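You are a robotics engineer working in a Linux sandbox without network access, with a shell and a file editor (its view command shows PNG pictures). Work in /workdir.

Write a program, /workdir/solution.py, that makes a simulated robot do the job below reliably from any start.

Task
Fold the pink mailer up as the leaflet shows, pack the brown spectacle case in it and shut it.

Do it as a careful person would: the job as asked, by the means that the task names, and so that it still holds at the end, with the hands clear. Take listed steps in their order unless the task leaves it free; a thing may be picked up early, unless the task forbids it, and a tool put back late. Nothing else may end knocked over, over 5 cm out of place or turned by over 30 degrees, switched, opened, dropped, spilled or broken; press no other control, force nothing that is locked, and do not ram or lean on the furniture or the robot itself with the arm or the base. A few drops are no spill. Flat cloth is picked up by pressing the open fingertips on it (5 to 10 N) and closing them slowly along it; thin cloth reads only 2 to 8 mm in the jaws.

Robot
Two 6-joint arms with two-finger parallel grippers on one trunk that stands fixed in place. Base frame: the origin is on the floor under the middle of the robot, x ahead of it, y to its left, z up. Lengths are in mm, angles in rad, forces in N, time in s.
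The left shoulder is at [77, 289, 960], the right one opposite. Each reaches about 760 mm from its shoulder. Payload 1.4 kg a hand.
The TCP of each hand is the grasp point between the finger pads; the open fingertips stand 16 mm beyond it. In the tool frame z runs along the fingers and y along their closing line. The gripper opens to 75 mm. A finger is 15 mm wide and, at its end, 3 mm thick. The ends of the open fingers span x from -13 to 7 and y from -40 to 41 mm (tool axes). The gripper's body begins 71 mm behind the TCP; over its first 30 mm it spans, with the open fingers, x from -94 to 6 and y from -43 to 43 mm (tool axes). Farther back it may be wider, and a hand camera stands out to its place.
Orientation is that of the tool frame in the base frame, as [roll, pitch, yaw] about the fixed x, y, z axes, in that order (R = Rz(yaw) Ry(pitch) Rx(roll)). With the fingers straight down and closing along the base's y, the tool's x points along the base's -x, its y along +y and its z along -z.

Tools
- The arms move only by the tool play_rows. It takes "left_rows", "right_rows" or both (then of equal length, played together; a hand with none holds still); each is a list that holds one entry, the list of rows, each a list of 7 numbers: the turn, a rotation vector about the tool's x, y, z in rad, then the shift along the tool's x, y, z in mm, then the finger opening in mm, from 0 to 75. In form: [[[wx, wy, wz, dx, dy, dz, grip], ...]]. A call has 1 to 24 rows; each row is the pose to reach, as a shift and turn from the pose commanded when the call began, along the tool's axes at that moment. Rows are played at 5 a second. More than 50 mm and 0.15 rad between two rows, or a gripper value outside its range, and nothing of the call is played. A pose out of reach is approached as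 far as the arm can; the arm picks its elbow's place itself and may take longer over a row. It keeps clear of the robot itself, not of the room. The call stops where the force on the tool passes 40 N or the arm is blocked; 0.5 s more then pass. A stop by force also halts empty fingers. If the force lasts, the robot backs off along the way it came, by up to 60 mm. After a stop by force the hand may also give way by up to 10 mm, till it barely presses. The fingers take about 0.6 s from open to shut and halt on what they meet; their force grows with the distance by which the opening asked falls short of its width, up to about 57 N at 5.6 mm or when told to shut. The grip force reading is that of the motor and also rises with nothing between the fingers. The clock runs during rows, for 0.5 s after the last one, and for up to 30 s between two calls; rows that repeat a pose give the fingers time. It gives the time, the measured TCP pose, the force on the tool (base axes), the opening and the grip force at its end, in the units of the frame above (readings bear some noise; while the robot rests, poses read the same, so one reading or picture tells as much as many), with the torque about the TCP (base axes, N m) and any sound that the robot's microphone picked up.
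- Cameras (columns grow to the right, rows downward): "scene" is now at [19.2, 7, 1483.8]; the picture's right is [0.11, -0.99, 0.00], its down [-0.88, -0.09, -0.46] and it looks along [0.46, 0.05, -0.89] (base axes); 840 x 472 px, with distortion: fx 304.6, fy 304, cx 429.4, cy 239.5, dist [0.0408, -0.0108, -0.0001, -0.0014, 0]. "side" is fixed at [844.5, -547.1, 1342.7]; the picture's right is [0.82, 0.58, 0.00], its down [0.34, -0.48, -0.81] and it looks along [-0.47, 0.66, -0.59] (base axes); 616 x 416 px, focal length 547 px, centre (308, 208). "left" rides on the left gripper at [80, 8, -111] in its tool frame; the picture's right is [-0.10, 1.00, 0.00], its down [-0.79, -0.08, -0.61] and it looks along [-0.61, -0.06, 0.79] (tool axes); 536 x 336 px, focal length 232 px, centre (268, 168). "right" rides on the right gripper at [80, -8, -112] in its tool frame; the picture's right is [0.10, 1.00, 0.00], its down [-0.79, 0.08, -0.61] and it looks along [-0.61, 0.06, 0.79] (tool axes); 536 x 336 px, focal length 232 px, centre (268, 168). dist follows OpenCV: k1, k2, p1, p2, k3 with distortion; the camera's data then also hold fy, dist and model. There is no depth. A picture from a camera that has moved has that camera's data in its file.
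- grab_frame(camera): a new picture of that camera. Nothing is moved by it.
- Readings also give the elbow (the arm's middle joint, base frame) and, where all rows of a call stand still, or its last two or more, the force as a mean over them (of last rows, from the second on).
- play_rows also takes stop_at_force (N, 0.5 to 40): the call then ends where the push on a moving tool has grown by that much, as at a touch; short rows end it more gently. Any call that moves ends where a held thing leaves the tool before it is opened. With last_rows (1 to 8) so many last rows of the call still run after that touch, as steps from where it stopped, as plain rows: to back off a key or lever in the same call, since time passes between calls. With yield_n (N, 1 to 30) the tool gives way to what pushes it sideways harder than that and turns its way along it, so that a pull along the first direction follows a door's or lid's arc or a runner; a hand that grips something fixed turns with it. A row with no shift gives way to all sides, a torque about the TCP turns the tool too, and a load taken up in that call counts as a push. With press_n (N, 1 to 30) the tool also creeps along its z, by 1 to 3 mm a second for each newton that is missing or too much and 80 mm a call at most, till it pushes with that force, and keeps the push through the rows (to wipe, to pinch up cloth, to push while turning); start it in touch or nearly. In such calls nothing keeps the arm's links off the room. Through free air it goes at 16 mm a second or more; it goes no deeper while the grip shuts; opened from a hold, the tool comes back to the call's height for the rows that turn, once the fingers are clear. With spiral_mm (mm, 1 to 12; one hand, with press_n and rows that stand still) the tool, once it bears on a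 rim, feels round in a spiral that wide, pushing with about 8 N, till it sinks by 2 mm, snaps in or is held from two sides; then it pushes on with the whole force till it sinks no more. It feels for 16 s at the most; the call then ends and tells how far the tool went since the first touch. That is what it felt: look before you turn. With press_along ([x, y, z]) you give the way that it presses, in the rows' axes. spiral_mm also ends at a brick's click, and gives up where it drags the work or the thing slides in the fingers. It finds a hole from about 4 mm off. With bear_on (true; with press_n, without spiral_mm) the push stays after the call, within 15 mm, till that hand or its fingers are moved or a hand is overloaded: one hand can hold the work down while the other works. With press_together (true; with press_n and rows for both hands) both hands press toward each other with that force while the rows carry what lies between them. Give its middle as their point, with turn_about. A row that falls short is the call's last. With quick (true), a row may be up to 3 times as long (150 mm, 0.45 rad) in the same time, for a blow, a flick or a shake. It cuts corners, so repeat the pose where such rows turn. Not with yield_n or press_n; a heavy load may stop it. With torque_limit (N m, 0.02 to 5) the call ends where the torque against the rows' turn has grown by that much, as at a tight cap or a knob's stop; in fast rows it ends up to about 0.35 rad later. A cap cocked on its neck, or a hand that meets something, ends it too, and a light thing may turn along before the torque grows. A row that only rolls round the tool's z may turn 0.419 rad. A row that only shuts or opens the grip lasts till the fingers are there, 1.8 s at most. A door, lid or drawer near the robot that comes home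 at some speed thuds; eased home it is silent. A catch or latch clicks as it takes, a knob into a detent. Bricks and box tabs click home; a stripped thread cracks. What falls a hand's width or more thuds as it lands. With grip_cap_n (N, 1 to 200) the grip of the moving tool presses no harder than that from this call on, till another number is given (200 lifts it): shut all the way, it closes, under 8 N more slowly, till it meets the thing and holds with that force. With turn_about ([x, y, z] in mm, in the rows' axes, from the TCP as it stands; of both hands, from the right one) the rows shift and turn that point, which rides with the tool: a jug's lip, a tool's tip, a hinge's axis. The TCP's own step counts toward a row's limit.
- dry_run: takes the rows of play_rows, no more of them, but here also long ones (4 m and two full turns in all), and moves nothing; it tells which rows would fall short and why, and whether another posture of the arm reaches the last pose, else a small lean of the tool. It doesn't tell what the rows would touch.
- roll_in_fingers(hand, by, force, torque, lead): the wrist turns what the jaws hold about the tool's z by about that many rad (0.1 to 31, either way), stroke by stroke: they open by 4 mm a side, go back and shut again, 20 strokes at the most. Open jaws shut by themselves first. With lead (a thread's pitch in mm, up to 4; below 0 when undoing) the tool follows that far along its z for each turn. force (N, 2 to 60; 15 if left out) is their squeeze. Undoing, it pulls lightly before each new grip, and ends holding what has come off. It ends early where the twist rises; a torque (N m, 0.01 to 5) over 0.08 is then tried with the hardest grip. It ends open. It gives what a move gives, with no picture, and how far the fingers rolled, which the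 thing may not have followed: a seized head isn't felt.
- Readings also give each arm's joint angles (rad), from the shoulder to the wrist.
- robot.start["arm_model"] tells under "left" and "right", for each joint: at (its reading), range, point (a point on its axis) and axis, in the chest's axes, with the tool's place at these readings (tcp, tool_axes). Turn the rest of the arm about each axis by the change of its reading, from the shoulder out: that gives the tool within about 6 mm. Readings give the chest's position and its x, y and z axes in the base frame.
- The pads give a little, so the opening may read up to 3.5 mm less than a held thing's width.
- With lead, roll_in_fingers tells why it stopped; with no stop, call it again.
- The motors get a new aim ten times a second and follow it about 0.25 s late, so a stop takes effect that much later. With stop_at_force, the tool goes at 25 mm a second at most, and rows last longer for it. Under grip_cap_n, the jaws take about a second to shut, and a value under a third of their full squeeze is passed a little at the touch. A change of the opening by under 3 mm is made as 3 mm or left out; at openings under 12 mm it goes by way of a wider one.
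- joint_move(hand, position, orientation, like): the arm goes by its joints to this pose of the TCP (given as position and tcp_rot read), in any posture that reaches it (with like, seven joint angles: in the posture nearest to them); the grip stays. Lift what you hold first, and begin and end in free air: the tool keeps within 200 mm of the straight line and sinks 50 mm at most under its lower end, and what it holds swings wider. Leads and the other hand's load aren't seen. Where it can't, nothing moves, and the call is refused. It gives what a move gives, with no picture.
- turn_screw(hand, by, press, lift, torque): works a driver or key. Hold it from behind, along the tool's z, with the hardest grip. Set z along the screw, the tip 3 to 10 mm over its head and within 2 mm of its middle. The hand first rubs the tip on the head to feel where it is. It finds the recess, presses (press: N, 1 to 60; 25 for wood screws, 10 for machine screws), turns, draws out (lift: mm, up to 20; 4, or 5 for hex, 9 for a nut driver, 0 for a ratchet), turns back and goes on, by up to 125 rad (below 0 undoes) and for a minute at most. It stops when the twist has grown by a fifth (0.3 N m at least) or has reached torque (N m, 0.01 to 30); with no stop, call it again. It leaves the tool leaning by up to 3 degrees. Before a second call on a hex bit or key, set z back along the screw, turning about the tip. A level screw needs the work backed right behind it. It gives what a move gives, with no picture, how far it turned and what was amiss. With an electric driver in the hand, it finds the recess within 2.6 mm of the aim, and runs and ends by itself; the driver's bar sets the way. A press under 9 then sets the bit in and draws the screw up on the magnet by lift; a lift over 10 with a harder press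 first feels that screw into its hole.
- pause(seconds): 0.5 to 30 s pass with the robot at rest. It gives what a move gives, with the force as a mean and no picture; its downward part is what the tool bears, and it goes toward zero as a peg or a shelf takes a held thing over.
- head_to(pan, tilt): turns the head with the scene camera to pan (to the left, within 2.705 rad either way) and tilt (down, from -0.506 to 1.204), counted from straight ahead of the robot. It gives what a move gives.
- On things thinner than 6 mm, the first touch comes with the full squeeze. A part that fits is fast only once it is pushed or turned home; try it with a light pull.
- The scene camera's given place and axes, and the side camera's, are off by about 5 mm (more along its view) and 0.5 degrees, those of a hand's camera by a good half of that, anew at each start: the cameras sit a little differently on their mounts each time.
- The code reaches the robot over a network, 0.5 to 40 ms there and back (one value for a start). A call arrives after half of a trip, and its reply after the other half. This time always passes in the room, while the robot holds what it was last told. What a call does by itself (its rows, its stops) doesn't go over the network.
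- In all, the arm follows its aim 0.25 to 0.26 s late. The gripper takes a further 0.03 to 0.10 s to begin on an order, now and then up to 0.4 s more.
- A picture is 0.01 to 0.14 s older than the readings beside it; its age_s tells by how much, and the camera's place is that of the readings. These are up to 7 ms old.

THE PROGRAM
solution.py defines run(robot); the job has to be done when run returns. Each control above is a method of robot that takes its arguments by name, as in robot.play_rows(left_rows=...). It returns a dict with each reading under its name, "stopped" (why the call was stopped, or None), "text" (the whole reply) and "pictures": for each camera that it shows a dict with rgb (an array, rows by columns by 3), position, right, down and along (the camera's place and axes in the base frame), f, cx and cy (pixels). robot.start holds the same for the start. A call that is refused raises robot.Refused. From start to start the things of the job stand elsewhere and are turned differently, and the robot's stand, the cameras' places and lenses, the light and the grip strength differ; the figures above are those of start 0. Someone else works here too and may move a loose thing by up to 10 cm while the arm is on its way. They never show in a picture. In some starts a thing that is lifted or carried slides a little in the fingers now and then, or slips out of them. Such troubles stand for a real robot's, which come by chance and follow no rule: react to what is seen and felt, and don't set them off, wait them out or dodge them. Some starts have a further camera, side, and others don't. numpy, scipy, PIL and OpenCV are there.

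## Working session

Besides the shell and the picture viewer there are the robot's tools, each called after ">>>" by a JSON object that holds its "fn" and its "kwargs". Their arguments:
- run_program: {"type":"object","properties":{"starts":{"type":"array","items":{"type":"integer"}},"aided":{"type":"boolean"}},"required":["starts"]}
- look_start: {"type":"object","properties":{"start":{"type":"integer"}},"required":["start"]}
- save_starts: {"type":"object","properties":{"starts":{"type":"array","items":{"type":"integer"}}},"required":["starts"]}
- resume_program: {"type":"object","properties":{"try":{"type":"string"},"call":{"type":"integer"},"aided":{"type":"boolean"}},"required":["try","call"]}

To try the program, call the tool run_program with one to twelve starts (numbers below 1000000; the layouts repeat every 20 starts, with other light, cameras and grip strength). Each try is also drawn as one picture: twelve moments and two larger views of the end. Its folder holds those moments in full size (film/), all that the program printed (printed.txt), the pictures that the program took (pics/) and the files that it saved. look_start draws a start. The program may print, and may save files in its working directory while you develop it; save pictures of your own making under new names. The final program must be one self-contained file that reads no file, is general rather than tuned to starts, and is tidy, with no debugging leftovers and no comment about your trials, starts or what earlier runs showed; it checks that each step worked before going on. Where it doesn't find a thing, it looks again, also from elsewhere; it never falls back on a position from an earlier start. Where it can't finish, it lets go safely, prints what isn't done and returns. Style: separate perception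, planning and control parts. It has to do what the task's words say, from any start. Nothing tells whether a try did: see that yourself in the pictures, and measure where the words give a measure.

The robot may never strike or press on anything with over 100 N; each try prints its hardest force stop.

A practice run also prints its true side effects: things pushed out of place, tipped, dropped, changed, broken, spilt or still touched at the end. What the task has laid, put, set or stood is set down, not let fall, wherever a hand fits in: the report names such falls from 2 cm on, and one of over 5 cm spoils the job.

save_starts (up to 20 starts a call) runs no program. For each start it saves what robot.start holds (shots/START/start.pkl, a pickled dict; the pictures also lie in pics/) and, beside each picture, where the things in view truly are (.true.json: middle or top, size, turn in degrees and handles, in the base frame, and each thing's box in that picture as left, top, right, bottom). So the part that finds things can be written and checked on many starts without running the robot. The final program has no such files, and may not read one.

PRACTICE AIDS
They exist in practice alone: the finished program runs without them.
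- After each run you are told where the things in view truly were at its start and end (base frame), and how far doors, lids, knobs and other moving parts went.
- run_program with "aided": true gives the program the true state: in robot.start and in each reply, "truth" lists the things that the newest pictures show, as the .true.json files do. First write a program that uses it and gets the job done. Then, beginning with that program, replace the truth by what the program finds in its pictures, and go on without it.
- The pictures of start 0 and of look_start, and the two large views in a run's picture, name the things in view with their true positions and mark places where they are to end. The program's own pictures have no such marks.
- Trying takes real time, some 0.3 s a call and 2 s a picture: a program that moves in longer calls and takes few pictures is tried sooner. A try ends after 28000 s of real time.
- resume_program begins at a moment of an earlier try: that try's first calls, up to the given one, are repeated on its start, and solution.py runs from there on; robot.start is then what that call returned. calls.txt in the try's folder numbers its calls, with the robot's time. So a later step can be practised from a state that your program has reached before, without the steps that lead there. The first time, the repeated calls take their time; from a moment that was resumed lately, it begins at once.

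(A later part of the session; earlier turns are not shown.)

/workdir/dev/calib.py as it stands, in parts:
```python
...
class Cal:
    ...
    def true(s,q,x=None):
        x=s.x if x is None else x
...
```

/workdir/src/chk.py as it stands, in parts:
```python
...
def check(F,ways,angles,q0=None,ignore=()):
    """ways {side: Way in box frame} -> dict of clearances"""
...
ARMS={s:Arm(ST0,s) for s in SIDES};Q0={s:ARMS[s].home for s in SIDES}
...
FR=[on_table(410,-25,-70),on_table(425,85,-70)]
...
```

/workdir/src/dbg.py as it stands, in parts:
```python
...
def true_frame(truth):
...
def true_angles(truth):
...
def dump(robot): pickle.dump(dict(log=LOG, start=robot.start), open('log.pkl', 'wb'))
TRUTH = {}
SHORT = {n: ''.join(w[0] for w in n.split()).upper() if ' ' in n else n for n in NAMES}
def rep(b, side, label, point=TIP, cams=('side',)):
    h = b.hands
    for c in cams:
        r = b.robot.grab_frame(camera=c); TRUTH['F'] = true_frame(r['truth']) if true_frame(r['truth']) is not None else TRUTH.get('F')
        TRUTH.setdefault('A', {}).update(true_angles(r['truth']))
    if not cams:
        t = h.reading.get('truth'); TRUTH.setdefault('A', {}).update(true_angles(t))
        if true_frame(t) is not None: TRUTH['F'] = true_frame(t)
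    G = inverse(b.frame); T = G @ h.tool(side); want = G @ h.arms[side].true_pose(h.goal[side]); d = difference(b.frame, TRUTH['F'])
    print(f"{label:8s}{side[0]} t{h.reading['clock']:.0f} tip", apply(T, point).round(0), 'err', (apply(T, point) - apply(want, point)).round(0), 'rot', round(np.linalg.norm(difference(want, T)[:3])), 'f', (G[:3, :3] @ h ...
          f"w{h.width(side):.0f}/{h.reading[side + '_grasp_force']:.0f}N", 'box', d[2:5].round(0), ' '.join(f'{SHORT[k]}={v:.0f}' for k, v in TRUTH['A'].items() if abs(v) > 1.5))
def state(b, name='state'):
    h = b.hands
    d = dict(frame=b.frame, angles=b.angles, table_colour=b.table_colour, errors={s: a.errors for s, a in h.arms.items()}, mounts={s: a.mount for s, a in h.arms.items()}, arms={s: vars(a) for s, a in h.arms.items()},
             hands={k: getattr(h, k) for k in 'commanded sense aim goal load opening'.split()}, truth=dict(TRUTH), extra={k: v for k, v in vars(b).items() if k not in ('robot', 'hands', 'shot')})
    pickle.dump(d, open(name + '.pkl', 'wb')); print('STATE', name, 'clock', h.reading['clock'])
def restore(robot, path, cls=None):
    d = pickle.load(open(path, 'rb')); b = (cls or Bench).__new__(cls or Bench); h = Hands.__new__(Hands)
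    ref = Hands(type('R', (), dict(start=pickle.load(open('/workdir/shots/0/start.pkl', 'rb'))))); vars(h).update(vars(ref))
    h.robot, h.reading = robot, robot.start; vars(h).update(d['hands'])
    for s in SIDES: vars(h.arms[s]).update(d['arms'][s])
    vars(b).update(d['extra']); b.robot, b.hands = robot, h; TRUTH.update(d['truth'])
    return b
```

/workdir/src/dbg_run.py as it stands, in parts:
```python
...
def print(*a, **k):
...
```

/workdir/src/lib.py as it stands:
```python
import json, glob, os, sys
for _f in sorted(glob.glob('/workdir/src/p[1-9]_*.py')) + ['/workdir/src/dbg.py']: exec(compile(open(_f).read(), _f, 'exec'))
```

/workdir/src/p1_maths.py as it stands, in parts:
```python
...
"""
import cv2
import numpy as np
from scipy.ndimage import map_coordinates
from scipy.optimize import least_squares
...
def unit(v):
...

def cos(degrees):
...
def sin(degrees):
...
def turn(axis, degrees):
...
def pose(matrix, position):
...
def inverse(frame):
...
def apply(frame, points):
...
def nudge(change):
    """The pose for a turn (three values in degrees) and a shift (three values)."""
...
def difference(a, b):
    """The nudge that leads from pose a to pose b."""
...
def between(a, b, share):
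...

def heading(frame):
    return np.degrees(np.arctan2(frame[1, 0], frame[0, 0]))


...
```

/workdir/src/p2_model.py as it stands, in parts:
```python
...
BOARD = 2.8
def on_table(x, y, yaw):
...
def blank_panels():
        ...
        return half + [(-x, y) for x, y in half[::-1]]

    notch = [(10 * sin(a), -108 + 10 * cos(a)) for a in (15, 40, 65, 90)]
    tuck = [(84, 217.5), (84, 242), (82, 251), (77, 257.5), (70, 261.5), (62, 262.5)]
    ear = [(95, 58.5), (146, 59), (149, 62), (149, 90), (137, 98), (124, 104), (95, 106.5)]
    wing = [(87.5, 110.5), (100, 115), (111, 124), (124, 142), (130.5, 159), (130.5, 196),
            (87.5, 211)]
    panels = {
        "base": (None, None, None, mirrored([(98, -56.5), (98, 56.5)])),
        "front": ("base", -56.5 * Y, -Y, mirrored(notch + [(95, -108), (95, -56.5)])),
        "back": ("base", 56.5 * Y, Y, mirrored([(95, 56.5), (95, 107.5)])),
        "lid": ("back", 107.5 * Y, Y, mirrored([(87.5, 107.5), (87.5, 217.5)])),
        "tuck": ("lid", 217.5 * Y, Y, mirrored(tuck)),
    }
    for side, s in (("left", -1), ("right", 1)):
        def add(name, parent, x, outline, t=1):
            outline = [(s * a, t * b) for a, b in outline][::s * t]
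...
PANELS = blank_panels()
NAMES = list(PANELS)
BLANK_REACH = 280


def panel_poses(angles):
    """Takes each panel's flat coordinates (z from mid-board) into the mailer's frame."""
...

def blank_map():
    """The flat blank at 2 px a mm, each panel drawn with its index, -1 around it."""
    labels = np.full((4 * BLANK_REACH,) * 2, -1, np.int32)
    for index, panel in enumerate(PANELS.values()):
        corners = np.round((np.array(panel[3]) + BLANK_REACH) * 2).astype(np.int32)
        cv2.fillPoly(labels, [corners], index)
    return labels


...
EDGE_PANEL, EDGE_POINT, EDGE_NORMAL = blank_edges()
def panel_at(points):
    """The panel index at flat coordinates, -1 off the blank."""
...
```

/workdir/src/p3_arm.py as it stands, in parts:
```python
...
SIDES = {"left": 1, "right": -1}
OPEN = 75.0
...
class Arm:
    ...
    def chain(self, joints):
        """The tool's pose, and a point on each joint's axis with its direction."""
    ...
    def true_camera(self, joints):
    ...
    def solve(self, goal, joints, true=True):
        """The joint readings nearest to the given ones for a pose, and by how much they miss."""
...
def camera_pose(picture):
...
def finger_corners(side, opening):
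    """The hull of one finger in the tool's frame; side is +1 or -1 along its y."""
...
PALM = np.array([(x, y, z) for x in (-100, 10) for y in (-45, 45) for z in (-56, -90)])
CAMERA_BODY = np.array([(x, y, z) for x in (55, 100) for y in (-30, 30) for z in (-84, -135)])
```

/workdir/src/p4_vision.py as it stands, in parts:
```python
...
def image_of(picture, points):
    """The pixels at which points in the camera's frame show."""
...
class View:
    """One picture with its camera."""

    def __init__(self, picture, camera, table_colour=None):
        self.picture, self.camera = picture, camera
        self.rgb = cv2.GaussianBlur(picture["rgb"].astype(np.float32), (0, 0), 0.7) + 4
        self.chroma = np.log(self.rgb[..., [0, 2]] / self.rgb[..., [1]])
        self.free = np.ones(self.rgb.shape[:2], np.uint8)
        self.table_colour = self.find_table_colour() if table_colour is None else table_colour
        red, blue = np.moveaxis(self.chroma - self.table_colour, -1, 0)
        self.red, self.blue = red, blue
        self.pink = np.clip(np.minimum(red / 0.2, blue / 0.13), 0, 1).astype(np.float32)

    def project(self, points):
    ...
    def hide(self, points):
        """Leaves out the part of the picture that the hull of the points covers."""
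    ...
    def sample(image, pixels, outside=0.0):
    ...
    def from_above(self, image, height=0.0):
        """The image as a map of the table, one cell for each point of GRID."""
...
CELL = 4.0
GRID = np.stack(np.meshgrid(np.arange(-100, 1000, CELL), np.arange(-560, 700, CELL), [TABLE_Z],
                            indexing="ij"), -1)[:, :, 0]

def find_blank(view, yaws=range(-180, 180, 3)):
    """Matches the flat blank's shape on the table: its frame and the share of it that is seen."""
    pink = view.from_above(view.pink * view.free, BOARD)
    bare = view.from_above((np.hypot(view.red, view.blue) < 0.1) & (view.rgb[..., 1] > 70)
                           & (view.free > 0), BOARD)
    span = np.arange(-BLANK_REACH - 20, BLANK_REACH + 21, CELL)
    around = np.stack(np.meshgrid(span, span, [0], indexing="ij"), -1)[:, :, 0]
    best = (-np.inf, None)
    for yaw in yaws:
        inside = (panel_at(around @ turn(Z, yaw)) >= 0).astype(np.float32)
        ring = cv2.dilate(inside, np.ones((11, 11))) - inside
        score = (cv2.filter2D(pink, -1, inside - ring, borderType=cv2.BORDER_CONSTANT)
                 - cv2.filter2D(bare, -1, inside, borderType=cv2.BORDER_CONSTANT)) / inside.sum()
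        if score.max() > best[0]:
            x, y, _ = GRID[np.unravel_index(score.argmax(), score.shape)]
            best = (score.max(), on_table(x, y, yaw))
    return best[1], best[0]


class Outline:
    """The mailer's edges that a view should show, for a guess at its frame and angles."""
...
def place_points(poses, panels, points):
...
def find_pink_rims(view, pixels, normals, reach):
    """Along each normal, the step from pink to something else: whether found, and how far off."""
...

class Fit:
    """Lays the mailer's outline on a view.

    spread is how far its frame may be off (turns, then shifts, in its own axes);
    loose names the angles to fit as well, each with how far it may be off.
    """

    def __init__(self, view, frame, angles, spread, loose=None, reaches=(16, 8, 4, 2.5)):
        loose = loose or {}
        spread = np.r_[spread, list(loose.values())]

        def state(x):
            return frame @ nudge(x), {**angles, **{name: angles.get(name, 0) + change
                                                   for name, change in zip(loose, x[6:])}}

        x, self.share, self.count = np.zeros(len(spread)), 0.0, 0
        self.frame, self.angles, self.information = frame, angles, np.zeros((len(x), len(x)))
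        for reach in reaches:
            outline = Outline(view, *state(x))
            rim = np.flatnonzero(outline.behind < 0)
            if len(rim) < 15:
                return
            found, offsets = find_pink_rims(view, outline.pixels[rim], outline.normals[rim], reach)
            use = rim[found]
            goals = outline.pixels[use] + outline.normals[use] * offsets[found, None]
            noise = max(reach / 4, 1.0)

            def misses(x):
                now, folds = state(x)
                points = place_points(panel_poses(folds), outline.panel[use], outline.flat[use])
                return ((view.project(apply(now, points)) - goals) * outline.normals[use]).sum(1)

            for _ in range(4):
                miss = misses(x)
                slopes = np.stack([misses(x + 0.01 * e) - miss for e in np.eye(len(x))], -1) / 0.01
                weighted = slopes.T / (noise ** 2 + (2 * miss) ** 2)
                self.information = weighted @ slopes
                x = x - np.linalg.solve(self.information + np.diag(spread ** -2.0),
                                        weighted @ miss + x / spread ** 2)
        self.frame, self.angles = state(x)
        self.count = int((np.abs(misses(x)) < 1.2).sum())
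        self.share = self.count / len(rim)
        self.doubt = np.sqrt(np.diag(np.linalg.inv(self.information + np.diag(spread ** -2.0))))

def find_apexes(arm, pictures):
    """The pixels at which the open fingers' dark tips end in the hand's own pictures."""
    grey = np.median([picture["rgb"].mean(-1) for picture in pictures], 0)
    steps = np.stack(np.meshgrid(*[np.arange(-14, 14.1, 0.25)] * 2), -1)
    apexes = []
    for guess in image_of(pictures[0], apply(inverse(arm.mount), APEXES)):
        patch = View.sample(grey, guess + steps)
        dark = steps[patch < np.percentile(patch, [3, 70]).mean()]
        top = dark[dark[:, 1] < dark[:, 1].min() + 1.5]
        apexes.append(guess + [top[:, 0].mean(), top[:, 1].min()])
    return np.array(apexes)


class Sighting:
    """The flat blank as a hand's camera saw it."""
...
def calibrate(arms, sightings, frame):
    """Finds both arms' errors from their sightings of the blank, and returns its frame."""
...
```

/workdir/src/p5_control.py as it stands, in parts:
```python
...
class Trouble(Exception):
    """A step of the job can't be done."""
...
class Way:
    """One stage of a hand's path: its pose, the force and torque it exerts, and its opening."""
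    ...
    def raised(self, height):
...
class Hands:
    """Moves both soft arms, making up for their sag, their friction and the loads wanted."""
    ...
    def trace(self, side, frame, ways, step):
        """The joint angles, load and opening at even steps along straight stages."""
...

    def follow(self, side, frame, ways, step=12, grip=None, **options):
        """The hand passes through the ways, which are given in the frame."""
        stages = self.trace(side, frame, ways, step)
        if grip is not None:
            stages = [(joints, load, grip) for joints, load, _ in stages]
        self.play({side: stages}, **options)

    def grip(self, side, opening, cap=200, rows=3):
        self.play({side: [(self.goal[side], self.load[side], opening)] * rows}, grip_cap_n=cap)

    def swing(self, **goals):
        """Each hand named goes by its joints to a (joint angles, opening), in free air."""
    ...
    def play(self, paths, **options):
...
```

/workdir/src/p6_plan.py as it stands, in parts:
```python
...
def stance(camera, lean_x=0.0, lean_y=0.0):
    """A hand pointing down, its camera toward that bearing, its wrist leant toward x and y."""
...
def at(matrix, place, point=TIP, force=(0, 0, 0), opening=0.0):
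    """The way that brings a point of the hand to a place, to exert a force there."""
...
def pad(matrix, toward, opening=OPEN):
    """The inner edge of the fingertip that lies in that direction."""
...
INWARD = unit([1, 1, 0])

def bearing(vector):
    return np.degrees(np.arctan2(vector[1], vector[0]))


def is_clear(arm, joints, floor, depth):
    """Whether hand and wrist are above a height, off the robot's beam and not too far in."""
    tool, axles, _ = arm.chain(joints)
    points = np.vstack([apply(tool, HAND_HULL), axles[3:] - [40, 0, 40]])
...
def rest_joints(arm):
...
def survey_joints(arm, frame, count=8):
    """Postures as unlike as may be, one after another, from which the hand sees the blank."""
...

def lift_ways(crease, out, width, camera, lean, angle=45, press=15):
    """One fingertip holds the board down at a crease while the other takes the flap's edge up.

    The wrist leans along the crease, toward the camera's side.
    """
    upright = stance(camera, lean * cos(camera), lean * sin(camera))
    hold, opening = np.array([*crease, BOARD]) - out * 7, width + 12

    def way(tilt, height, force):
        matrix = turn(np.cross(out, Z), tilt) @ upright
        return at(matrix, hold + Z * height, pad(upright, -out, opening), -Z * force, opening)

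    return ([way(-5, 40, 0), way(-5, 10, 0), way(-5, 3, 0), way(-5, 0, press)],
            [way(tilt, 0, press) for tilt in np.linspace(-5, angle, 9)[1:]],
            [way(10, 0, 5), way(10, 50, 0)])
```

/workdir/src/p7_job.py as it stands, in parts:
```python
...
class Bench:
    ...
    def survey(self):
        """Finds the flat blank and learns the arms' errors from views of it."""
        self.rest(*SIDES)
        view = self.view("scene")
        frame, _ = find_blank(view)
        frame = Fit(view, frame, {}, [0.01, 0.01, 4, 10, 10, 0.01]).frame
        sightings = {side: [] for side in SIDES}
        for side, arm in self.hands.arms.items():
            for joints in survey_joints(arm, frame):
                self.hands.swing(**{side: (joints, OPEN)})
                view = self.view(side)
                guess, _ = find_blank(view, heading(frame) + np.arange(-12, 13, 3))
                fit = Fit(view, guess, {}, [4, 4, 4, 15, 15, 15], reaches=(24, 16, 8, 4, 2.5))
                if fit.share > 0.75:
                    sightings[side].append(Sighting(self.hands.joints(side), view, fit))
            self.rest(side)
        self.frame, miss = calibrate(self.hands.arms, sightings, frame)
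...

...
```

```bash
cd /workdir/src; python3 - <<'E'
s=open('p2_model.py').read()
s=s.replace('''NAMES = list(PANELS)
''','''NAMES = list(PANELS)
CASE = np.array([150, 52, 32.0])
''')
s=s.replace('''def blank_map():''','''def crease_lines(poses):
    """A point on each panel's crease and the axis that it folds about, in the poses' frame."""
    points = np.array([apply(p, panel[1]) for p, panel in zip(poses, PANELS.values())])
    axes = np.array([p[:3, :3] @ np.cross(panel[2], Z) for p, panel in zip(poses, PANELS.values())])
    return points, axes


def carries(name, other):
    """Whether folding the first panel moves the other one."""
    return other is not None and (other == name or carries(name, PANELS[other][0]))


CARRIES = np.array([[carries(name, other) for other in NAMES] for name in NAMES])


def crease_moment(name, angle, rest):
    """About what it takes (N mm) to hold a crease at an angle; it keeps a set past 9 degrees."""
    stiffness = 2 if "ear" in name else 6 if " " in name else 11
    return stiffness * (angle - max(rest, 0.545 * (angle - 9)))


def blank_map():''')
s=s.replace('"base": (None, None, None, mirrored','"base": (None, 0 * X, 0 * X, mirrored')
open('p2_model.py','w').write(s)

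s=open('p4_vision.py').read()
a=s.index('class Fit:');b=s.index('def find_apexes')
s=s[:a]+'''class Fit:
    """Lays the mailer's outline on one or more views.

    spread is how far its frame may be off (turns, then shifts, in its own axes);
    loose names the angles to fit as well, each with how far it may be off.
    """

    def __init__(self, views, frame, angles, spread, loose=None, reaches=(16, 8, 4, 2.5)):
        self.views, self.start, self.guess, self.loose = views, frame, angles, loose or {}
        spread = np.concatenate([spread, list(self.loose.values())] + [v.slack for v in views])
        self.x = np.zeros(len(spread))
        self.place()
        for reach in reaches:
            matches = [self.match(k, reach) for k in range(len(views))]
            for _ in range(4):
                parts = [self.misses(k, *match[:4]) for k, match in enumerate(matches)]
                miss, slopes = (np.concatenate(part) for part in zip(*parts))
                weighted = slopes.T / (max(reach / 4, 1.0) ** 2 + (2 * miss) ** 2)
                self.information = weighted @ slopes
                self.x -= np.linalg.solve(self.information + np.diag(spread ** -2.0),
                                          weighted @ miss + self.x / spread ** 2)
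                self.place()
        self.share = (np.abs(miss) < 1.2).sum() / max(sum(match[4] for match in matches), 50)
        self.doubt = np.sqrt(np.diag(np.linalg.inv(self.information + np.diag(spread ** -2.0))))

    def place(self):
        frame, folds, cameras = np.split(self.x, [6, 6 + len(self.loose)])
        self.frame = self.start @ nudge(frame)
        self.angles = {**self.guess, **{name: self.guess.get(name, 0) + change
                                        for name, change in zip(self.loose, folds)}}
        self.poses = panel_poses(self.angles)
        self.cameras = [view.camera @ nudge(change)
                        for view, change in zip(self.views, cameras.reshape(-1, 6))]

    def match(self, k, reach):
        """The outline's points that are found in a view, where, and how many were sought."""
        view = self.views[k]
        outline = Outline(view, view.camera @ inverse(self.cameras[k]) @ self.frame, self.angles)
        rim = np.flatnonzero(outline.behind < 0)
        found, offsets = find_pink_rims(view, outline.pixels[rim], outline.normals[rim], reach)
        use = rim[found]
        goals = outline.pixels[use] + outline.normals[use] * offsets[found, None]
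        return outline.panel[use], outline.flat[use], goals, outline.normals[use], len(rim)

    def misses(self, k, panels, flat, goals, normals):
        """By how many pixels the matched points are off, and how that changes with the fit."""
        def off(points):
            return ((image_of(self.views[k].picture, points) - goals) * normals).sum(1)

        def twist(points, gradient):
            return np.c_[np.radians(np.cross(points, gradient)), gradient]

        points, seen_from = place_points(self.poses, panels, flat), inverse(self.cameras[k]) @ self.frame
        local = apply(seen_from, points)
        gradient = np.stack([off(local + 0.1 * e) - off(local) for e in (X, Y, Z)], -1) / 0.1
        slopes = np.zeros((len(points), len(self.x)))
        slopes[:, :6] = twist(points, gradient @ seen_from[:3, :3])
        creases, axes = crease_lines(self.poses)
        for column, j in enumerate(map(NAMES.index, self.loose), 6):
            slopes[:, column] = CARRIES[j, panels] * np.radians(
                np.cross(points - creases[j], slopes[:, 3:6]) @ axes[j])
        first = 6 + len(self.loose) + 6 * k
        slopes[:, first:first + 6] = -twist(local, gradient)
        return off(local), slopes


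def find_table(view, frame):
    """A function that tells how far inside the table's top a point lies."""
    green = view.from_above(view.rgb[..., 1])
    bare = view.from_above(np.hypot(view.red, view.blue) < 0.09) > 0.5
    covered = view.from_above((view.pink > 0.3) | (view.red > 0.25)) > 0.5
    top = (bare & (green > 0.55 * np.percentile(green[bare], 80))) | covered
    top = cv2.morphologyEx(top.astype(np.uint8), cv2.MORPH_CLOSE, np.ones((4, 4)))
    labels = cv2.connectedComponents(cv2.morphologyEx(top, cv2.MORPH_OPEN, np.ones((9, 9))))[1]
    top = binary_fill_holes(labels == labels[tuple(cell_of(frame[:3, 3]).astype(int))])
    depth = distance_transform_edt(top) * CELL
    return lambda points: map_coordinates(depth, cell_of(np.atleast_2d(points)).T, order=1)


def case_hull():
    """Points on the spectacle case, whose edges are rounded."""
    ball = [(cos(a) * cos(b), sin(a) * cos(b), sin(b))
            for a in range(0, 360, 30) for b in range(-90, 91, 30)]
    return np.array([Z * CASE[2] / 2 + np.sign(np.round(p, 3) + 1e-4) * (CASE / 2 - 11)
                     + np.multiply(p, 11) for p in ball])


CASE_HULL = case_hull()


def find_case(view, near=None):
    """The spectacle case's frame on the table, fitted to a brown patch; None if none fits."""
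    brown = ((view.red > 0.26) & (view.blue < -0.06) & (view.free > 0)).astype(np.uint8)
    brown = cv2.morphologyEx(brown, cv2.MORPH_CLOSE, np.ones((5, 5)))
    count, labels = cv2.connectedComponents(brown)
    cells = view.sample(labels, np.round(view.project(GRID + Z * CASE[2] / 2)))
    ways = np.array([(cos(a), sin(a)) for a in range(0, 360, 10)])
    best = (np.inf, None)
    for label in range(1, count):
        spots = GRID[cells == label][:, :2]
        if not 0.6 < len(spots) * CELL ** 2 / (CASE[0] * CASE[1]) < 3:
            continue
        if near is not None and np.linalg.norm(spots.mean(0) - near[:2]) > 200:
            continue
        extent = (np.argwhere(labels == label)[:, ::-1] @ ways.T).max(0)

        def misses(x):
            return (view.project(apply(on_table(*x), CASE_HULL)) @ ways.T).max(0) - extent

        along = np.linalg.svd(spots - spots.mean(0), full_matrices=False)[2][0]
        x = least_squares(misses, [*spots.mean(0), bearing(along)], loss="soft_l1").x
        scale = np.linalg.norm(on_table(*x)[:3, 3] - view.camera[:3, 3]) / view.picture["f"]
        miss = np.abs(misses(x)).mean() * scale
        if miss < min(best[0], 7):
            best = (miss, on_table(*x))
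    return best[1]


'''+s[b:]
s=s.replace('''    def __init__(self, picture, camera, table_colour=None):
        self.picture, self.camera = picture, camera
''','''    def __init__(self, picture, camera, table_colour=None):
        self.picture, self.camera, self.slack = picture, camera, np.full(6, 1e-3)
''')
s=s.replace('''def find_blank(''','''def cell_of(points):
    return (points[..., :2] - GRID[0, 0, :2]) / CELL


def find_blank(''')
open('p4_vision.py','w').write(s)
s=open('p1_maths.py').read()
s=s.replace('from scipy.ndimage import map_coordinates','from scipy.ndimage import binary_fill_holes, distance_transform_edt, map_coordinates')
s=s.replace('''def heading(frame):
    return np.degrees(np.arctan2(frame[1, 0], frame[0, 0]))
''','''def bearing(vector):
    return np.degrees(np.arctan2(vector[1], vector[0]))


def heading(frame):
    return bearing(frame[:3, 0])
''')
open('p1_maths.py','w').write(s)
s=open('p6_plan.py').read()
s=s.replace('''def bearing(vector):
    return np.degrees(np.arctan2(vector[1], vector[0]))


''','')
open('p6_plan.py','w').write(s)
s=open('p7_job.py').read()
s=s.replace('Fit(view,','Fit([view],')
open('p7_job.py','w').write(s)
E
cat > /tmp/t3.py <<'E'
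exec(open('/workdir/src/lib.py').read())
for s in range(20):
    st=pickle.load(open(f'/workdir/shots/{s}/start.pkl','rb'));p=st['pictures']['scene']
    v=View(p,camera_pose(p));T=json.load(open(f'/workdir/shots/{s}/pics/000_scene.true.json'))
    T=T if isinstance(T,list) else T['things']
    c=[t for t in T if t['name']=='brown spectacle case'];t0=time.time()
    C=find_case(v);t1=time.time();F=true_frame(T)
    d=None if C is None or not c else difference(on_table(*c[0]['centre'][:2],c[0]['yaw']),C)[2:5]
    if d is not None:d[0]=(d[0]+90)%180-90;d=d.round(0)
    f=Fit([v],F@nudge([0,0,2,5,-5,0]),{},[.01,.01,4,10,10,.01]);t2=time.time()
    print(s,C is not None,d,difference(F,f.frame)[2:5].round(1),round(f.share,2),round(t1-t0,2),round(t2-t1,2))
E
python3 /tmp/t3.py
```

```text
0 True [-3. -9. -4.] [ 0.2 -1.4  6.3] 0.74 0.02 0.05
1 True [-0. -5. -1.] [-0.2  0.2  6.9] 0.61 0.02 0.05
2 True [ 1.  0. -9.] [ 0.6 -7.6 -7.6] 0.68 0.02 0.05
3 False None [-0.2 -4.5 -0.5] 0.7 0.01 0.05
4 True [-0. -5. -4.] [-0.6 -6.4  2.1] 0.62 0.01 0.05
5 True [ 1. -3.  5.] [ 0.2 -5.  -1.9] 0.88 0.01 0.05
6 True [1. 4. 9.] [0.3 1.6 7.4] 0.92 0.01 0.05
7 False None [ 0.1 -4.2  3.6] 0.82 0.02 0.05
8 True [ 0. 11.  5.] [ 1.1 -7.2  3.9] 0.82 0.01 0.05
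9 True [ 0.  0. -1.] [ 0.1  1.  -2.4] 0.79 0.01 0.05
10 False None [-0.5 -2.6 -6.8] 0.87 0.02 0.05
11 True [  0. -12.  -5.] [-0.   6.4  4. ] 0.79 0.01 0.05
12 True [-1.  6. 12.] [ -0.3   4.9 -12.2] 0.73 0.01 0.05
13 True [ -0.   2. -12.] [ 0.5 -9.2  0.1] 0.63 0.01 0.05
14 True [ 0.  9. -7.] [0.7 0.1 9.1] 0.7 0.01 0.05
15 True [  2.  -2. -18.] [ 0.7 -0.6 10.9] 0.95 0.01 0.05
16 True [ -0. -13.  13.] [ 0.2 10.7  8.4] 0.71 0.01 0.05
17 False None [-0.4 -1.5 10. ] 0.89 0.02 0.05
18 True [ -1. -10.  -3.] [-0.1  1.7 -8.6] 0.64 0.01 0.05
19 False None [0.5 8.2 0.2] 0.58 0.02 0.05
```

```bash
cd /workdir/src; cat > /tmp/t4.py <<'E'
exec(open('/workdir/src/chk.py').read())
print(np.degrees(ARMS['right'].limits).round(0))
L={0:(606,-123,-175),1:(722,-31,-129),2:(575,-129,-60),3:(563,-41,-128),4:(552,-35,-73),5:(672,-19,-26),6:(625,82,-34),7:(655,-174,-77),8:(653,0,94),9:(622,-6,-87),10:(575,-42,-98),11:(621,-10,158),12:(624,-93,-149),13:(574,-26,-160),14:(522,-162,66),15:(670,-82,114),16:(535,34,-141),17:(553,-136,60),18:(726,-75,23),19:(520,-126,-69)}
import itertools
def grasps(arm,case):
    home=apply(inverse(case),arm.points[1]);sx,sy=np.sign(home[:2]);opts=[]
    for lean,tilt,along in itertools.product((0,15,25,35,45),(0,10,20,28),(0,15,30,40)):
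        opts.append((lean/45+(tilt/14)**2+(along/25)**2,lean,tilt,along))
    for c,lean,tilt,along in sorted(opts):
        w=at(turn(X,-sy*tilt)@stance(90-90*sx,sx*lean),[sx*along,0,11])
        q,miss=arm.solve(case@w.tool,arm.home)
        if miss<1 and q[2]>.3:
            q2,miss=arm.solve(case@w.raised(45).tool,q)
            if miss<1: return (lean,tilt,along,np.degrees(q).round(0))
for s,c in L.items(): print(s,c,grasps(ARMS['right'],on_table(*c)))
E
python3 /tmp/t4.py
```

```text
[[-145.  -85.    5.  -85.    5. -115.]
 [ 170.  115.  172.   85.  175.  115.]]
0 (606, -123, -175) (25, 0, 0, array([19., 67., 50., 38., 96., 13.]))
1 (722, -31, -129) (45, 20, 15, array([ 22.,  88.,  20.,  24.,  82., -34.]))
2 (575, -129, -60) (0, 10, 0, array([13., 68., 48., 54., 87., 73.]))
3 (563, -41, -128) (25, 0, 0, array([ 26.,  66.,  52.,  39.,  79., -24.]))
4 (552, -35, -73) (0, 10, 0, array([ 34.,  76.,  33.,  62.,  93., -73.]))
5 (672, -19, -26) (45, 20, 0, array([ 29.,  77.,  42.,  19., 116.,  53.]))
6 (625, 82, -34) (45, 28, 0, array([ 40.,  84.,  28.,  28., 126.,  73.]))
7 (655, -174, -77) (0, 20, 0, array([ 7., 74., 38., 47., 88., 84.]))
8 (653, 0, 94) (45, 20, 30, array([ 17.,  85.,  23.,  41.,  51., -74.]))
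9 (622, -6, -87) (25, 20, 0, array([ 27.,  77.,  34.,  41.,  75., -67.]))
10 (575, -42, -98) (35, 0, 0, array([ 21.,  71.,  44.,  46.,  60., -56.]))
11 (621, -10, 158) (35, 10, 0, array([ 30.,  78.,  32.,  40., 112.,  50.]))
12 (624, -93, -149) (35, 0, 0, array([ 19.,  64.,  60.,  21.,  83., -10.]))
13 (574, -26, -160) (25, 0, 0, array([29., 70., 44., 41., 94.,  8.]))
14 (522, -162, 66) (0, 0, 0, array([ 21.,  69.,  46.,  65.,  90., -45.]))
15 (670, -82, 114) (0, 28, 0, array([14., 83., 24., 45., 86., 82.]))
16 (535, 34, -141) (25, 0, 0, array([35., 69., 46., 40., 88., -4.]))
17 (553, -136, 60) (15, 0, 0, array([ 18.,  65.,  53.,  51.,  80., -41.]))
18 (726, -75, 23) (45, 0, 30, array([18., 78., 38., 20., 86., -4.]))
19 (520, -126, -69) (0, 0, 0, array([15., 62., 59., 59., 90., 84.]))
```

```bash
cd /workdir/src; python3 - <<'E'
s=open('p6_plan.py').read()
a=s.index('def lift_ways')
s=s[:a]+'''def lookout_joints(arm, target, toward, distance=420):
    """The posture in which the hand's camera looks at the target from that bearing."""
    matrix = stance(toward)
    camera = pose(matrix, [0, 0, 0]) @ arm.mount
    for rise in np.arange(0, 41, 10):
        tilt = turn(np.cross(Z, matrix[:, 0]), rise)
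        place = target - tilt @ (camera[:3, 2] * distance + camera[:3, 3])
        joints, miss = arm.solve(pose(tilt @ matrix, place), arm.home)
        if miss < 1 and joints[2] > 0.4:
            break
    return joints


def work_frame(table):
    """Where on the table the mailer is folded: between the arms, its lid away from them."""
    footing = [(98, -56, 0), (0, -108, 0), (200, 0, 0)]
    for y in range(-20, 130, 5):
        frame = on_table(425, y, -70)
        if table(apply(frame, footing)).min() > 20:
            return frame
    raise Trouble("there is no room on the table to fold the mailer")


def parking_frame(arm, table, blank, work):
    """A place for the case that is clear of the blank on all its way to the work frame."""
    swept = np.vstack([apply(between(blank, work, share), EDGE_POINT[::3])
                       for share in np.linspace(0, 1, 6)])
    options = []
    for x, y in product(range(620, 721, 20), range(-260, -59, 20)):
        home = arm.points[1] - [x, y, 0]
        frame = on_table(x, y, bearing(home))
        gap = np.linalg.norm(np.maximum(np.abs(apply(inverse(frame), swept)) - CASE / 2, 0), axis=1)
        room = min(gap.min(), table(apply(frame, CASE_HULL)).min() - 15, 70)
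        options.append((room - np.linalg.norm(home[:2]) / 3, frame))
    return max(options, key=lambda option: option[0])[1]


def can_reach(arm, tools):
    joints = arm.home
    for tool in tools:
        joints, miss = arm.solve(tool, joints)
        if miss > 1 or joints[2] < 0.35:
            return False
    return True


def case_grasp(arm, case):
    """The most upright grasp across the case that the arm reaches, in the case's frame."""
    end, flank = np.sign(apply(inverse(case), arm.points[1])[:2])
    options = product((0, 15, 25, 35, 45), (0, 7, 14, 21, 28), (0, 10, 20, 30, 40))
    for lean, tilt, along in sorted(options, key=lambda o: np.sum(np.divide(o, [40, 10, 22]) ** 2)):
        matrix = turn(X, -flank * tilt) @ stance(90 - 90 * end, end * lean)
        way = at(matrix, [end * along, 0, max(8, 4 + 40 * sin(tilt))], opening=OPEN)
        if can_reach(arm, [case @ way.raised(45).tool, case @ way.tool]):
            return way
    raise Trouble("the case is out of reach")


def pressing(arm, place, force=(0, 0, 0)):
    """A shut hand on a place on the table, leaning toward its shoulder as far as it must."""
    home = arm.points[1] - place
    lean, toward = np.clip((np.linalg.norm(home[:2]) - 430) / 3.8, 0, 42), bearing(home)
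    return at(stance(toward, lean * cos(toward), lean * sin(toward)), place, force=force)


def drag_tracks(arms, table, frame, goal):
    """For each hand, the track of a spot on the blank by which it's slid toward the goal."""
    spots = np.array(list(product(range(-190, 191, 20), range(-90, 251, 20), [BOARD])))
    rim = 18 * np.array([(cos(a), sin(a), 0) for a in range(0, 360, 45)])
    spots = spots[(panel_at(spots[:, None] + rim) >= 0).all(1)]
    for share in (1, 0.6, 0.3):
        tracks = np.stack([apply(between(frame, goal, part), spots)
                           for part in np.linspace(0, share, 7)], 1)
        usable = (tracks[..., 0] > 315).all(1) & np.array([table(t).min() > 25 for t in tracks])
        reach = [np.linalg.norm(tracks - arm.points[1], axis=2).max(1) for arm in arms.values()]
        strain = [np.where(usable & (r < 635), np.maximum(r, 520), np.inf) for r in reach]
        apart = tracks[:, None] - tracks[None]
        span = np.linalg.norm(apart[:, :, 0], axis=-1)
        cost = np.where((span > 200) & (apart[..., 1].min(-1) > 150),
                        strain[0][:, None] + strain[1] - span / 3, np.inf)
        if np.isfinite(cost.min()):
            return dict(zip(arms, tracks[list(np.unravel_index(cost.argmin(), cost.shape))]))
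    raise Trouble("the blank is out of the hands' reach")


def drag_ways(arm, track, press=9):
    """The ways of a hand that comes down on its spot, and of one that slides it along."""
    pull = (track[-1] - track[0]) / max(np.linalg.norm(track[-1] - track[0]), 10) * press * 0.45
    return ([pressing(arm, track[0] + Z * 50), pressing(arm, track[0] + Z * 4),
             pressing(arm, track[0], -Z * press)],
            [pressing(arm, place, pull - Z * press) for place in track]
            + [pressing(arm, track[-1], -Z * press)])


def lift_ways(crease, out, width, camera, lean, angle):
    """One fingertip holds the board down near a crease while the other takes the flap's edge up.

    The wrist leans along the crease, toward the camera's side.
    """
    upright = stance(camera, lean * cos(camera), lean * sin(camera))
    inset = min(18, OPEN - 6 - width)
    hold, opening = np.array([*crease, BOARD]) - out * inset, min(width + inset + 8, OPEN)

    def way(tilt, height, force, share=0.0):
        matrix = turn(np.cross(out, Z), tilt) @ upright
        result = at(matrix, hold + Z * height, pad(upright, -out, opening), -Z * force, opening)
        result.load[1] += np.cross(out * opening, -Z * force * share)
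        return result

    return ([way(-5, 50, 0), way(-5, 10, 0), way(-5, 3, 0), way(-5, 0, 17, 0.2)],
            [way(tilt, 0, 17) for tilt in np.linspace(-5, angle, 9)[1:]],
            [way(10, 0, 5), way(10, 50, 0)])
'''
open('p6_plan.py','w').write(s)
s=open('p1_maths.py').read()
s=s.replace('import cv2\n','from itertools import product\n\nimport cv2\n')
open('p1_maths.py','w').write(s)
s=open('p5_control.py').read()
a=s.index('    def follow(');b=s.index('    def grip(')
s=s[:a]+'''    def follow(self, frame, paths, step=12, grip=None, **options):
        """Each hand named passes through its ways, which are given in the frame."""
        paths = {side: self.trace(side, frame, ways, step) for side, ways in paths.items()}
        if grip is not None:
            paths = {side: [(joints, load, grip) for joints, load, _ in stages]
                     for side, stages in paths.items()}
        self.play(paths, **options)

'''+s[b:]
open('p5_control.py','w').write(s)
E
cat > p7_job.py <<'E'


# ------------------------------------------------------------------ hands and eyes together

ROOM = np.eye(4)
LOOKOUTS = {"left": 110, "right": -110}


class Bench:
    """The hands and cameras, with what is known about the mailer."""

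    def __init__(self, robot):
        self.robot, self.hands = robot, Hands(robot)
        self.arms = self.hands.arms
        self.frame, self.angles, self.table = None, {}, None
        self.scene = camera_pose(robot.start["pictures"]["scene"])
        self.table_colour = dict.fromkeys(["scene", *SIDES])

    def rest(self, *sides):
        self.hands.swing(**{side: (rest_joints(self.arms[side]), OPEN) for side in sides})

    def withdraw(self, *sides):
        """The hands go to where their cameras overlook the mailer."""
        target = apply(self.frame, [0, 40, 20])
        self.hands.swing(**{side: (lookout_joints(self.arms[side], target, LOOKOUTS[side]), OPEN)
                            for side in sides})

    def view(self, camera):
        """A new picture, with the hands masked out."""
        self.shot = self.robot.grab_frame(camera=camera)
        place = (self.scene if camera == "scene"
                 else self.arms[camera].true_camera(self.hands.joints(camera)))
        view = View(self.shot["pictures"][camera], place, self.table_colour[camera])
        self.table_colour[camera] = view.table_colour
        for side in SIDES:
            width = self.hands.width(side)
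            for part in (finger_corners(1, width), finger_corners(-1, width), PALM, CAMERA_BODY):
                if side != camera or part is not CAMERA_BODY:
                    view.hide(apply(self.hands.tool(side), part))
        return view

    def survey(self):
        """Finds the flat blank and learns the errors of the arms and cameras from views of it."""
        self.rest(*SIDES)
        scene = self.view("scene")
        frame = Fit([scene], find_blank(scene)[0], {}, [0.01, 0.01, 4, 10, 10, 0.01]).frame
        sightings = {side: [] for side in SIDES}
        for side, arm in self.arms.items():
            for joints in survey_joints(arm, frame):
                self.hands.swing(**{side: (joints, OPEN)})
                view = self.view(side)
                guess, _ = find_blank(view, heading(frame) + np.arange(-12, 13, 3))
                fit = Fit([view], guess, {}, [4, 4, 4, 15, 15, 15], reaches=(24, 16, 8, 4, 2.5))
                if fit.share > 0.75:
                    sightings[side].append(Sighting(self.hands.joints(side), view, fit))
            self.rest(side)
        self.frame, miss = calibrate(self.arms, sightings, frame)
        print('calibrated', [len(s) for s in sightings.values()], round(miss, 2))
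        scene.slack = np.array([0.5, 0.5, 0.5, 6, 6, 8])
        self.scene = scene.camera = Fit([scene], self.frame, {}, np.full(6, 0.01)).cameras[0]
        self.table = find_table(scene, self.frame)

    def look(self, shift=12):
        """Takes the hands off and finds the mailer and its angles anew."""
        self.withdraw(*SIDES)
        views = [self.view(camera) for camera in ("left", "right", "scene")]
        for view in views:
            view.slack = np.array([0.2, 0.2, 0.2, 1.5, 1.5, 1.5])
        self.views = views
        self.estimate(views, shift)

    def estimate(self, views, shift):
        fit = Fit(views, self.frame, self.angles, [0.01, 0.01, shift / 3, shift, shift, 0.01])
        self.frame = fit.frame
        return fit

    def approach(self, frame=None, **ways):
        """Each hand named goes by its joints to a way in free air."""
        goals = {}
        for side, way in ways.items():
            arm = self.arms[side]
            joints, miss = arm.solve((self.frame if frame is None else frame) @ way.tool, arm.home)
            if miss > 3:
                raise Trouble(f"the {side} hand can't reach its place")
            goals[side] = (joints, way.opening)
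        self.hands.swing(**goals)

    def move(self, side, ways, **options):
        self.hands.follow(self.frame, {side: ways}, **options)

    def rise(self, height, *sides):
        """The hands stop pushing and go straight up from where they are."""
        here = {side: Way(self.hands.tool(side)) for side in sides}
        self.hands.follow(ROOM, {side: [way, way.raised(height)] for side, way in here.items()})
E
cat > p8_steps.py <<'E'


# ------------------------------------------------------------------ the job


def locate_case(bench):
    """Finds the case from afar, then from near by with the right hand's camera."""
    case = find_case(bench.view("scene"))
    if case is None:
        raise Trouble("the case can't be found")
    arm = bench.arms["right"]
    toward = bearing(arm.points[1] - case[:3, 3])
    bench.hands.swing(right=(lookout_joints(arm, case[:3, 3], toward, 330), OPEN))
    near = find_case(bench.view("right"), case[:3, 3])
    return case if near is None else near


def pick_case(bench):
    """Grips the case across its width and lifts it a little; returns the tool in its frame."""
    hands, case = bench.hands, locate_case(bench)
    grasp = case_grasp(bench.arms["right"], case)
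    bench.approach(case, right=grasp.raised(45))
    hands.follow(case, {"right": [grasp]})
    hands.grip("right", 0, 30, 8)
    print('case', hands.width('right'), difference(case @ grasp.tool, hands.tool('right')).round(1))
    bench.rise(15, "right")
    return grasp.tool


def park_case(bench, work):
    hands = bench.hands
    parking = parking_frame(bench.arms["right"], bench.table, bench.frame, work)
    grasp = pick_case(bench)
    if grasp[0, 0] < 0:
        parking = parking @ nudge([0, 0, 180, 0, 0, 0])
    roll = np.degrees(np.arcsin(grasp[2, 1] * np.sign(grasp[1, 1])))
    level = pose(turn(X, -roll) @ grasp[:3, :3], grasp[:3, 3])
    hands.follow(parking, {"right": [Way(level).raised(15), Way(level)]}, step=20)
    hands.grip("right", OPEN)
    bench.rise(60, "right")


def slide_blank(bench, work):
    """Two fingertips slide the blank to the work frame."""
    for _ in range(5):
        off = difference(work, bench.frame)
        if abs(off[2]) < 4 and np.linalg.norm(off[3:]) < 15:
            return
        tracks = drag_tracks(bench.arms, bench.table, bench.frame, work)
        plans = {side: drag_ways(bench.arms[side], track) for side, track in tracks.items()}
        bench.approach(ROOM, **{side: down[0] for side, (down, _) in plans.items()})
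        bench.hands.follow(ROOM, {side: down for side, (down, _) in plans.items()})
        bench.hands.follow(ROOM, {side: along for side, (_, along) in plans.items()}, step=10)
        bench.rise(60, *SIDES)
        bench.rest(*SIDES)
        bench.frame = find_blank(bench.view("scene"))[0]
        bench.look()
    raise Trouble("the blank won't slide to its place")


def lift_flap(bench, side, crease, out, width, camera, lean, angle):
    down, up, off = lift_ways(crease, out, width, camera, lean, angle)
    bench.approach(**{side: down[0].raised(30)})
    bench.move(side, down)
    bench.hands.grip(side, 0, 12, 8)
    bench.move(side, up, grip=0, step=2)
    rep(bench, side, 'up', cams=())
    bench.hands.grip(side, OPEN)
    bench.move(side, off, grip=OPEN)
    bench.look()
E
cat >> dbg.py <<'E'
def fmt(A): return ' '.join(f'{SHORT[k]}={v:.0f}' for k, v in A.items() if abs(v) > 1.5)
class Aided(Bench):
    """frame by vision, angles by truth; logs each look"""
    def view(self, camera):
        v = Bench.view(self, camera); t = self.shot.get('truth')
        TRUTH.setdefault('A', {}).update(true_angles(t)); TRUTH['T'] = t
        if true_frame(t) is not None: TRUTH['F'] = true_frame(t)
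        for c in t or []:
            if c['name'] == 'brown spectacle case': TRUTH['C'] = c
        return v
    def survey(self):
        Bench.survey(self); TRUTH['off'] = self.frame @ inverse(TRUTH['F'])
    def estimate(self, views, shift):
        before = self.frame, dict(self.angles)
        self.angles = dict(TRUTH['A']); self.frame = ref = TRUTH['off'] @ TRUTH['F']
        fit = Bench.estimate(self, views, 5)
        n = TRUTH['n'] = TRUTH.get('n', 0) + 1
        pickle.dump(dict(views=[(v.picture, v.camera, v.table_colour, v.free) for v in views], before=before, frame=self.frame, angles=self.angles, truth=TRUTH['T']), open(f'look{n:02d}.pkl', 'wb'))
        print(f"LOOK{n} t{self.hands.reading['clock']:.0f} at {self.frame[0,3]:.0f},{self.frame[1,3]:.0f},{heading(self.frame):.0f} moved", difference(before[0], self.frame)[2:5].round(0), 'vs', difference(ref, self.frame)[2:5].round(0), f'{fit.share:.2f}', fmt(self.angles))
        state(self, f's{n:02d}', quiet=True)
        return fit
E
python3 - <<'E'
s=open('/workdir/src/dbg.py').read()
s=s.replace("def state(b, name='state'):","def state(b, name='state', quiet=False):").replace("not in ('robot', 'hands', 'shot')","not in ('robot', 'hands', 'shot', 'views', 'arms')").replace("; print('STATE', name, 'clock', h.reading['clock'])","; quiet or print('STATE', name, 'clock', h.reading['clock'])")
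s=s.replace("b = (cls or Bench).__new__(cls or Bench)","cls = cls or Aided; b = cls.__new__(cls)").replace("b.robot, b.hands = robot, h;","b.robot, b.hands, b.arms = robot, h, h.arms;")
s=s.replace("d = difference(b.frame, TRUTH['F'])","d = difference(b.frame, TRUTH['off'] @ TRUTH['F'])")
open('/workdir/src/dbg.py','w').write(s)
s=open('/workdir/src/p4_vision.py').read()
a=s.index('def find_table(view');b=s.index('def case_hull')
s=s[:a]+'''def find_table(view, frame):
    """A map of how far inside the table's top each point of GRID lies."""
    green = view.from_above(view.rgb[..., 1])
    bare = view.from_above(np.hypot(view.red, view.blue) < 0.09) > 0.5
    covered = view.from_above((view.pink > 0.3) | (view.red > 0.25)) > 0.5
    top = (bare & (green > 0.55 * np.percentile(green[bare], 80))) | covered
    top = cv2.morphologyEx(top.astype(np.uint8), cv2.MORPH_CLOSE, np.ones((4, 4)))
    labels = cv2.connectedComponents(cv2.morphologyEx(top, cv2.MORPH_OPEN, np.ones((9, 9))))[1]
    top = binary_fill_holes(labels == labels[tuple(cell_of(frame[:3, 3]).astype(int))])
    return distance_transform_edt(top) * CELL


def least_margin(table, points):
    return map_coordinates(table, cell_of(points).T, order=1).min()


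'''+s[b:]
open('/workdir/src/p4_vision.py','w').write(s)
s=open('/workdir/src/p6_plan.py').read()
s=s.replace('table(apply(frame, footing)).min()','least_margin(table, apply(frame, footing))').replace('table(apply(frame, CASE_HULL)).min()','least_margin(table, apply(frame, CASE_HULL))').replace('''        usable = (tracks[..., 0] > 315).all(1) & np.array([table(t).min() > 25 for t in tracks])''','''        usable = np.array([t[:, 0].min() > 315 and least_margin(table, t) > 25 for t in tracks])''')
open('/workdir/src/p6_plan.py','w').write(s)
E
cat > x_a.py <<'E'
def run(robot):
    b = Aided(robot); b.survey()
    cv2.imwrite('table.png', np.clip(b.table*3,0,255).astype('u1')[::-1,::-1])
    try:
        work = work_frame(b.table); print('work', work[:2, 3], 'park', parking_frame(b.arms["right"], b.table, b.frame, work)[:2,3])
        park_case(b, work)
        slide_blank(b, work); b.look(); print(TRUTH['C']['centre'], TRUTH['C']['yaw'], TRUTH['C']['tilt'])
        lift_flap(b, 'left', (-40, -56.5), -Y, 51.5, 180, 20, 36)
        lift_flap(b, 'left', (-149.5, 0), -X, 57, 270, 12, 45)
        lift_flap(b, 'right', (149.5, 0), X, 57, 270, 15, 45)
        lift_flap(b, 'left', (-87.5, 178), -X, 43, 270, 30, 40)
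        lift_flap(b, 'right', (87.5, 178), X, 43, 270, 35, 40)
    except Trouble as e: print('TROUBLE', e)
E
./mk x_a.py
cat > /tmp/t5.py <<'E'
exec(open('/workdir/src/chk.py').read())
M={0:(401,27,-80),1:(473,84,-68),2:(283,103,-9),3:(282,93,-40),4:(247,118,-42),6:(375,155,-53),7:(417,-6,-12),9:(378,250,-15),10:(360,81,3),13:(273,143,-55),14:(319,26,-57),18:(421,-32,-55),19:(254,58,-42)}
for s,m in M.items():
    F=on_table(*m);e=(apply(F,EDGE_POINT)@INWARD).min();table=np.maximum(np.minimum(GRID@INWARD-e,760-GRID@unit([1,-1,0])),0)
    W=work_frame(table);P=parking_frame(ARMS['right'],table,F,W);o=[]
    for k in range(4):
        try:T=drag_tracks(ARMS,table,F,W)
        except Trouble as ex: o.append('X');break
        sh=np.linalg.norm(T['left'][-1]-T['left'][0])/np.linalg.norm(apply(W@inverse(F),T['left'][0])-T['left'][0])
        wc={}
        pl={sd:drag_ways(ARMS[sd],T[sd])[1] for sd in T}
        for a,b in zip(pl['left'],pl['right']):
            for kk,v in check(np.eye(4),dict(left=a,right=b),{})[0].items(): wc[kk]=min(wc.get(kk,999),v)
        o.append((round(sh,1),{k:int(v) for k,v in wc.items() if v<25 and 'tab' not in k}))
        if sh>.95:break
        F=between(F,W,.6 if sh>.45 else .3)
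    print(s,W[1,3],P[:2,3],o)
for sd in SIDES:
    for F in FR:
        q=lookout_joints(ARMS[sd],apply(F,[0,40,20]),LOOKOUTS[sd]);print(sd,np.degrees(q).round(),ARMS[sd].chain(q)[0][:3,3].round())
E
python3 /tmp/t5.py
```

```text
0 -20.0 [ 680. -200.] [(np.float64(1.0), {})]
1 95.0 [ 720. -140.] [(np.float64(1.0), {})]
2 -20.0 [ 620. -260.] [(np.float64(1.0), {})]
3 -20.0 [ 680. -200.] [(np.float64(1.0), {})]
4 -20.0 [ 680. -200.] [(np.float64(1.0), {})]
6 105.0 [ 680. -100.] [(np.float64(1.0), {})]
7 -20.0 [ 640. -260.] [(np.float64(1.0), {})]Traceback (most recent call last):
  File "/tmp/t5.py", line 5, in <module>
    W=work_frame(table);P=parking_frame(ARMS['right'],table,F,W);o=[]
  File "/workdir/src/p6_plan.py", line 92, in work_frame
    raise Trouble("there is no room on the table to fold the mailer")
Trouble: there is no room on the table to fold the mailer
```

```bash
cd /workdir/src; sed -i 's/range(-20, 130, 5)/range(-20, 200, 5)/' p6_plan.py; ./mk x_a.py; python3 /tmp/t5.py | tail -10
```

```text
9 155.0 [700. -60.] [(np.float64(1.0), {})]
10 -20.0 [ 620. -260.] [(np.float64(1.0), {'arms': 23})]
13 -15.0 [ 680. -200.] [(np.float64(1.0), {})]
14 -20.0 [ 620. -260.] [(np.float64(1.0), {})]
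18 -20.0 [ 640. -260.] [(np.float64(1.0), {})]
19 -20.0 [ 620. -260.] [(np.float64(1.0), {})]
left [ 27.  30.  65.  84.  90. -43.] [405. 159. 982.]
left [ 11.  25.  74.  81.  90. -59.] [420. 269. 982.]
right [ 24.  28.  69.  83.  90. -46.] [ 406. -182.  981.]
right [ 31.  29.  74.  69.  84. -39.] [ 409. -105.  947.]
```

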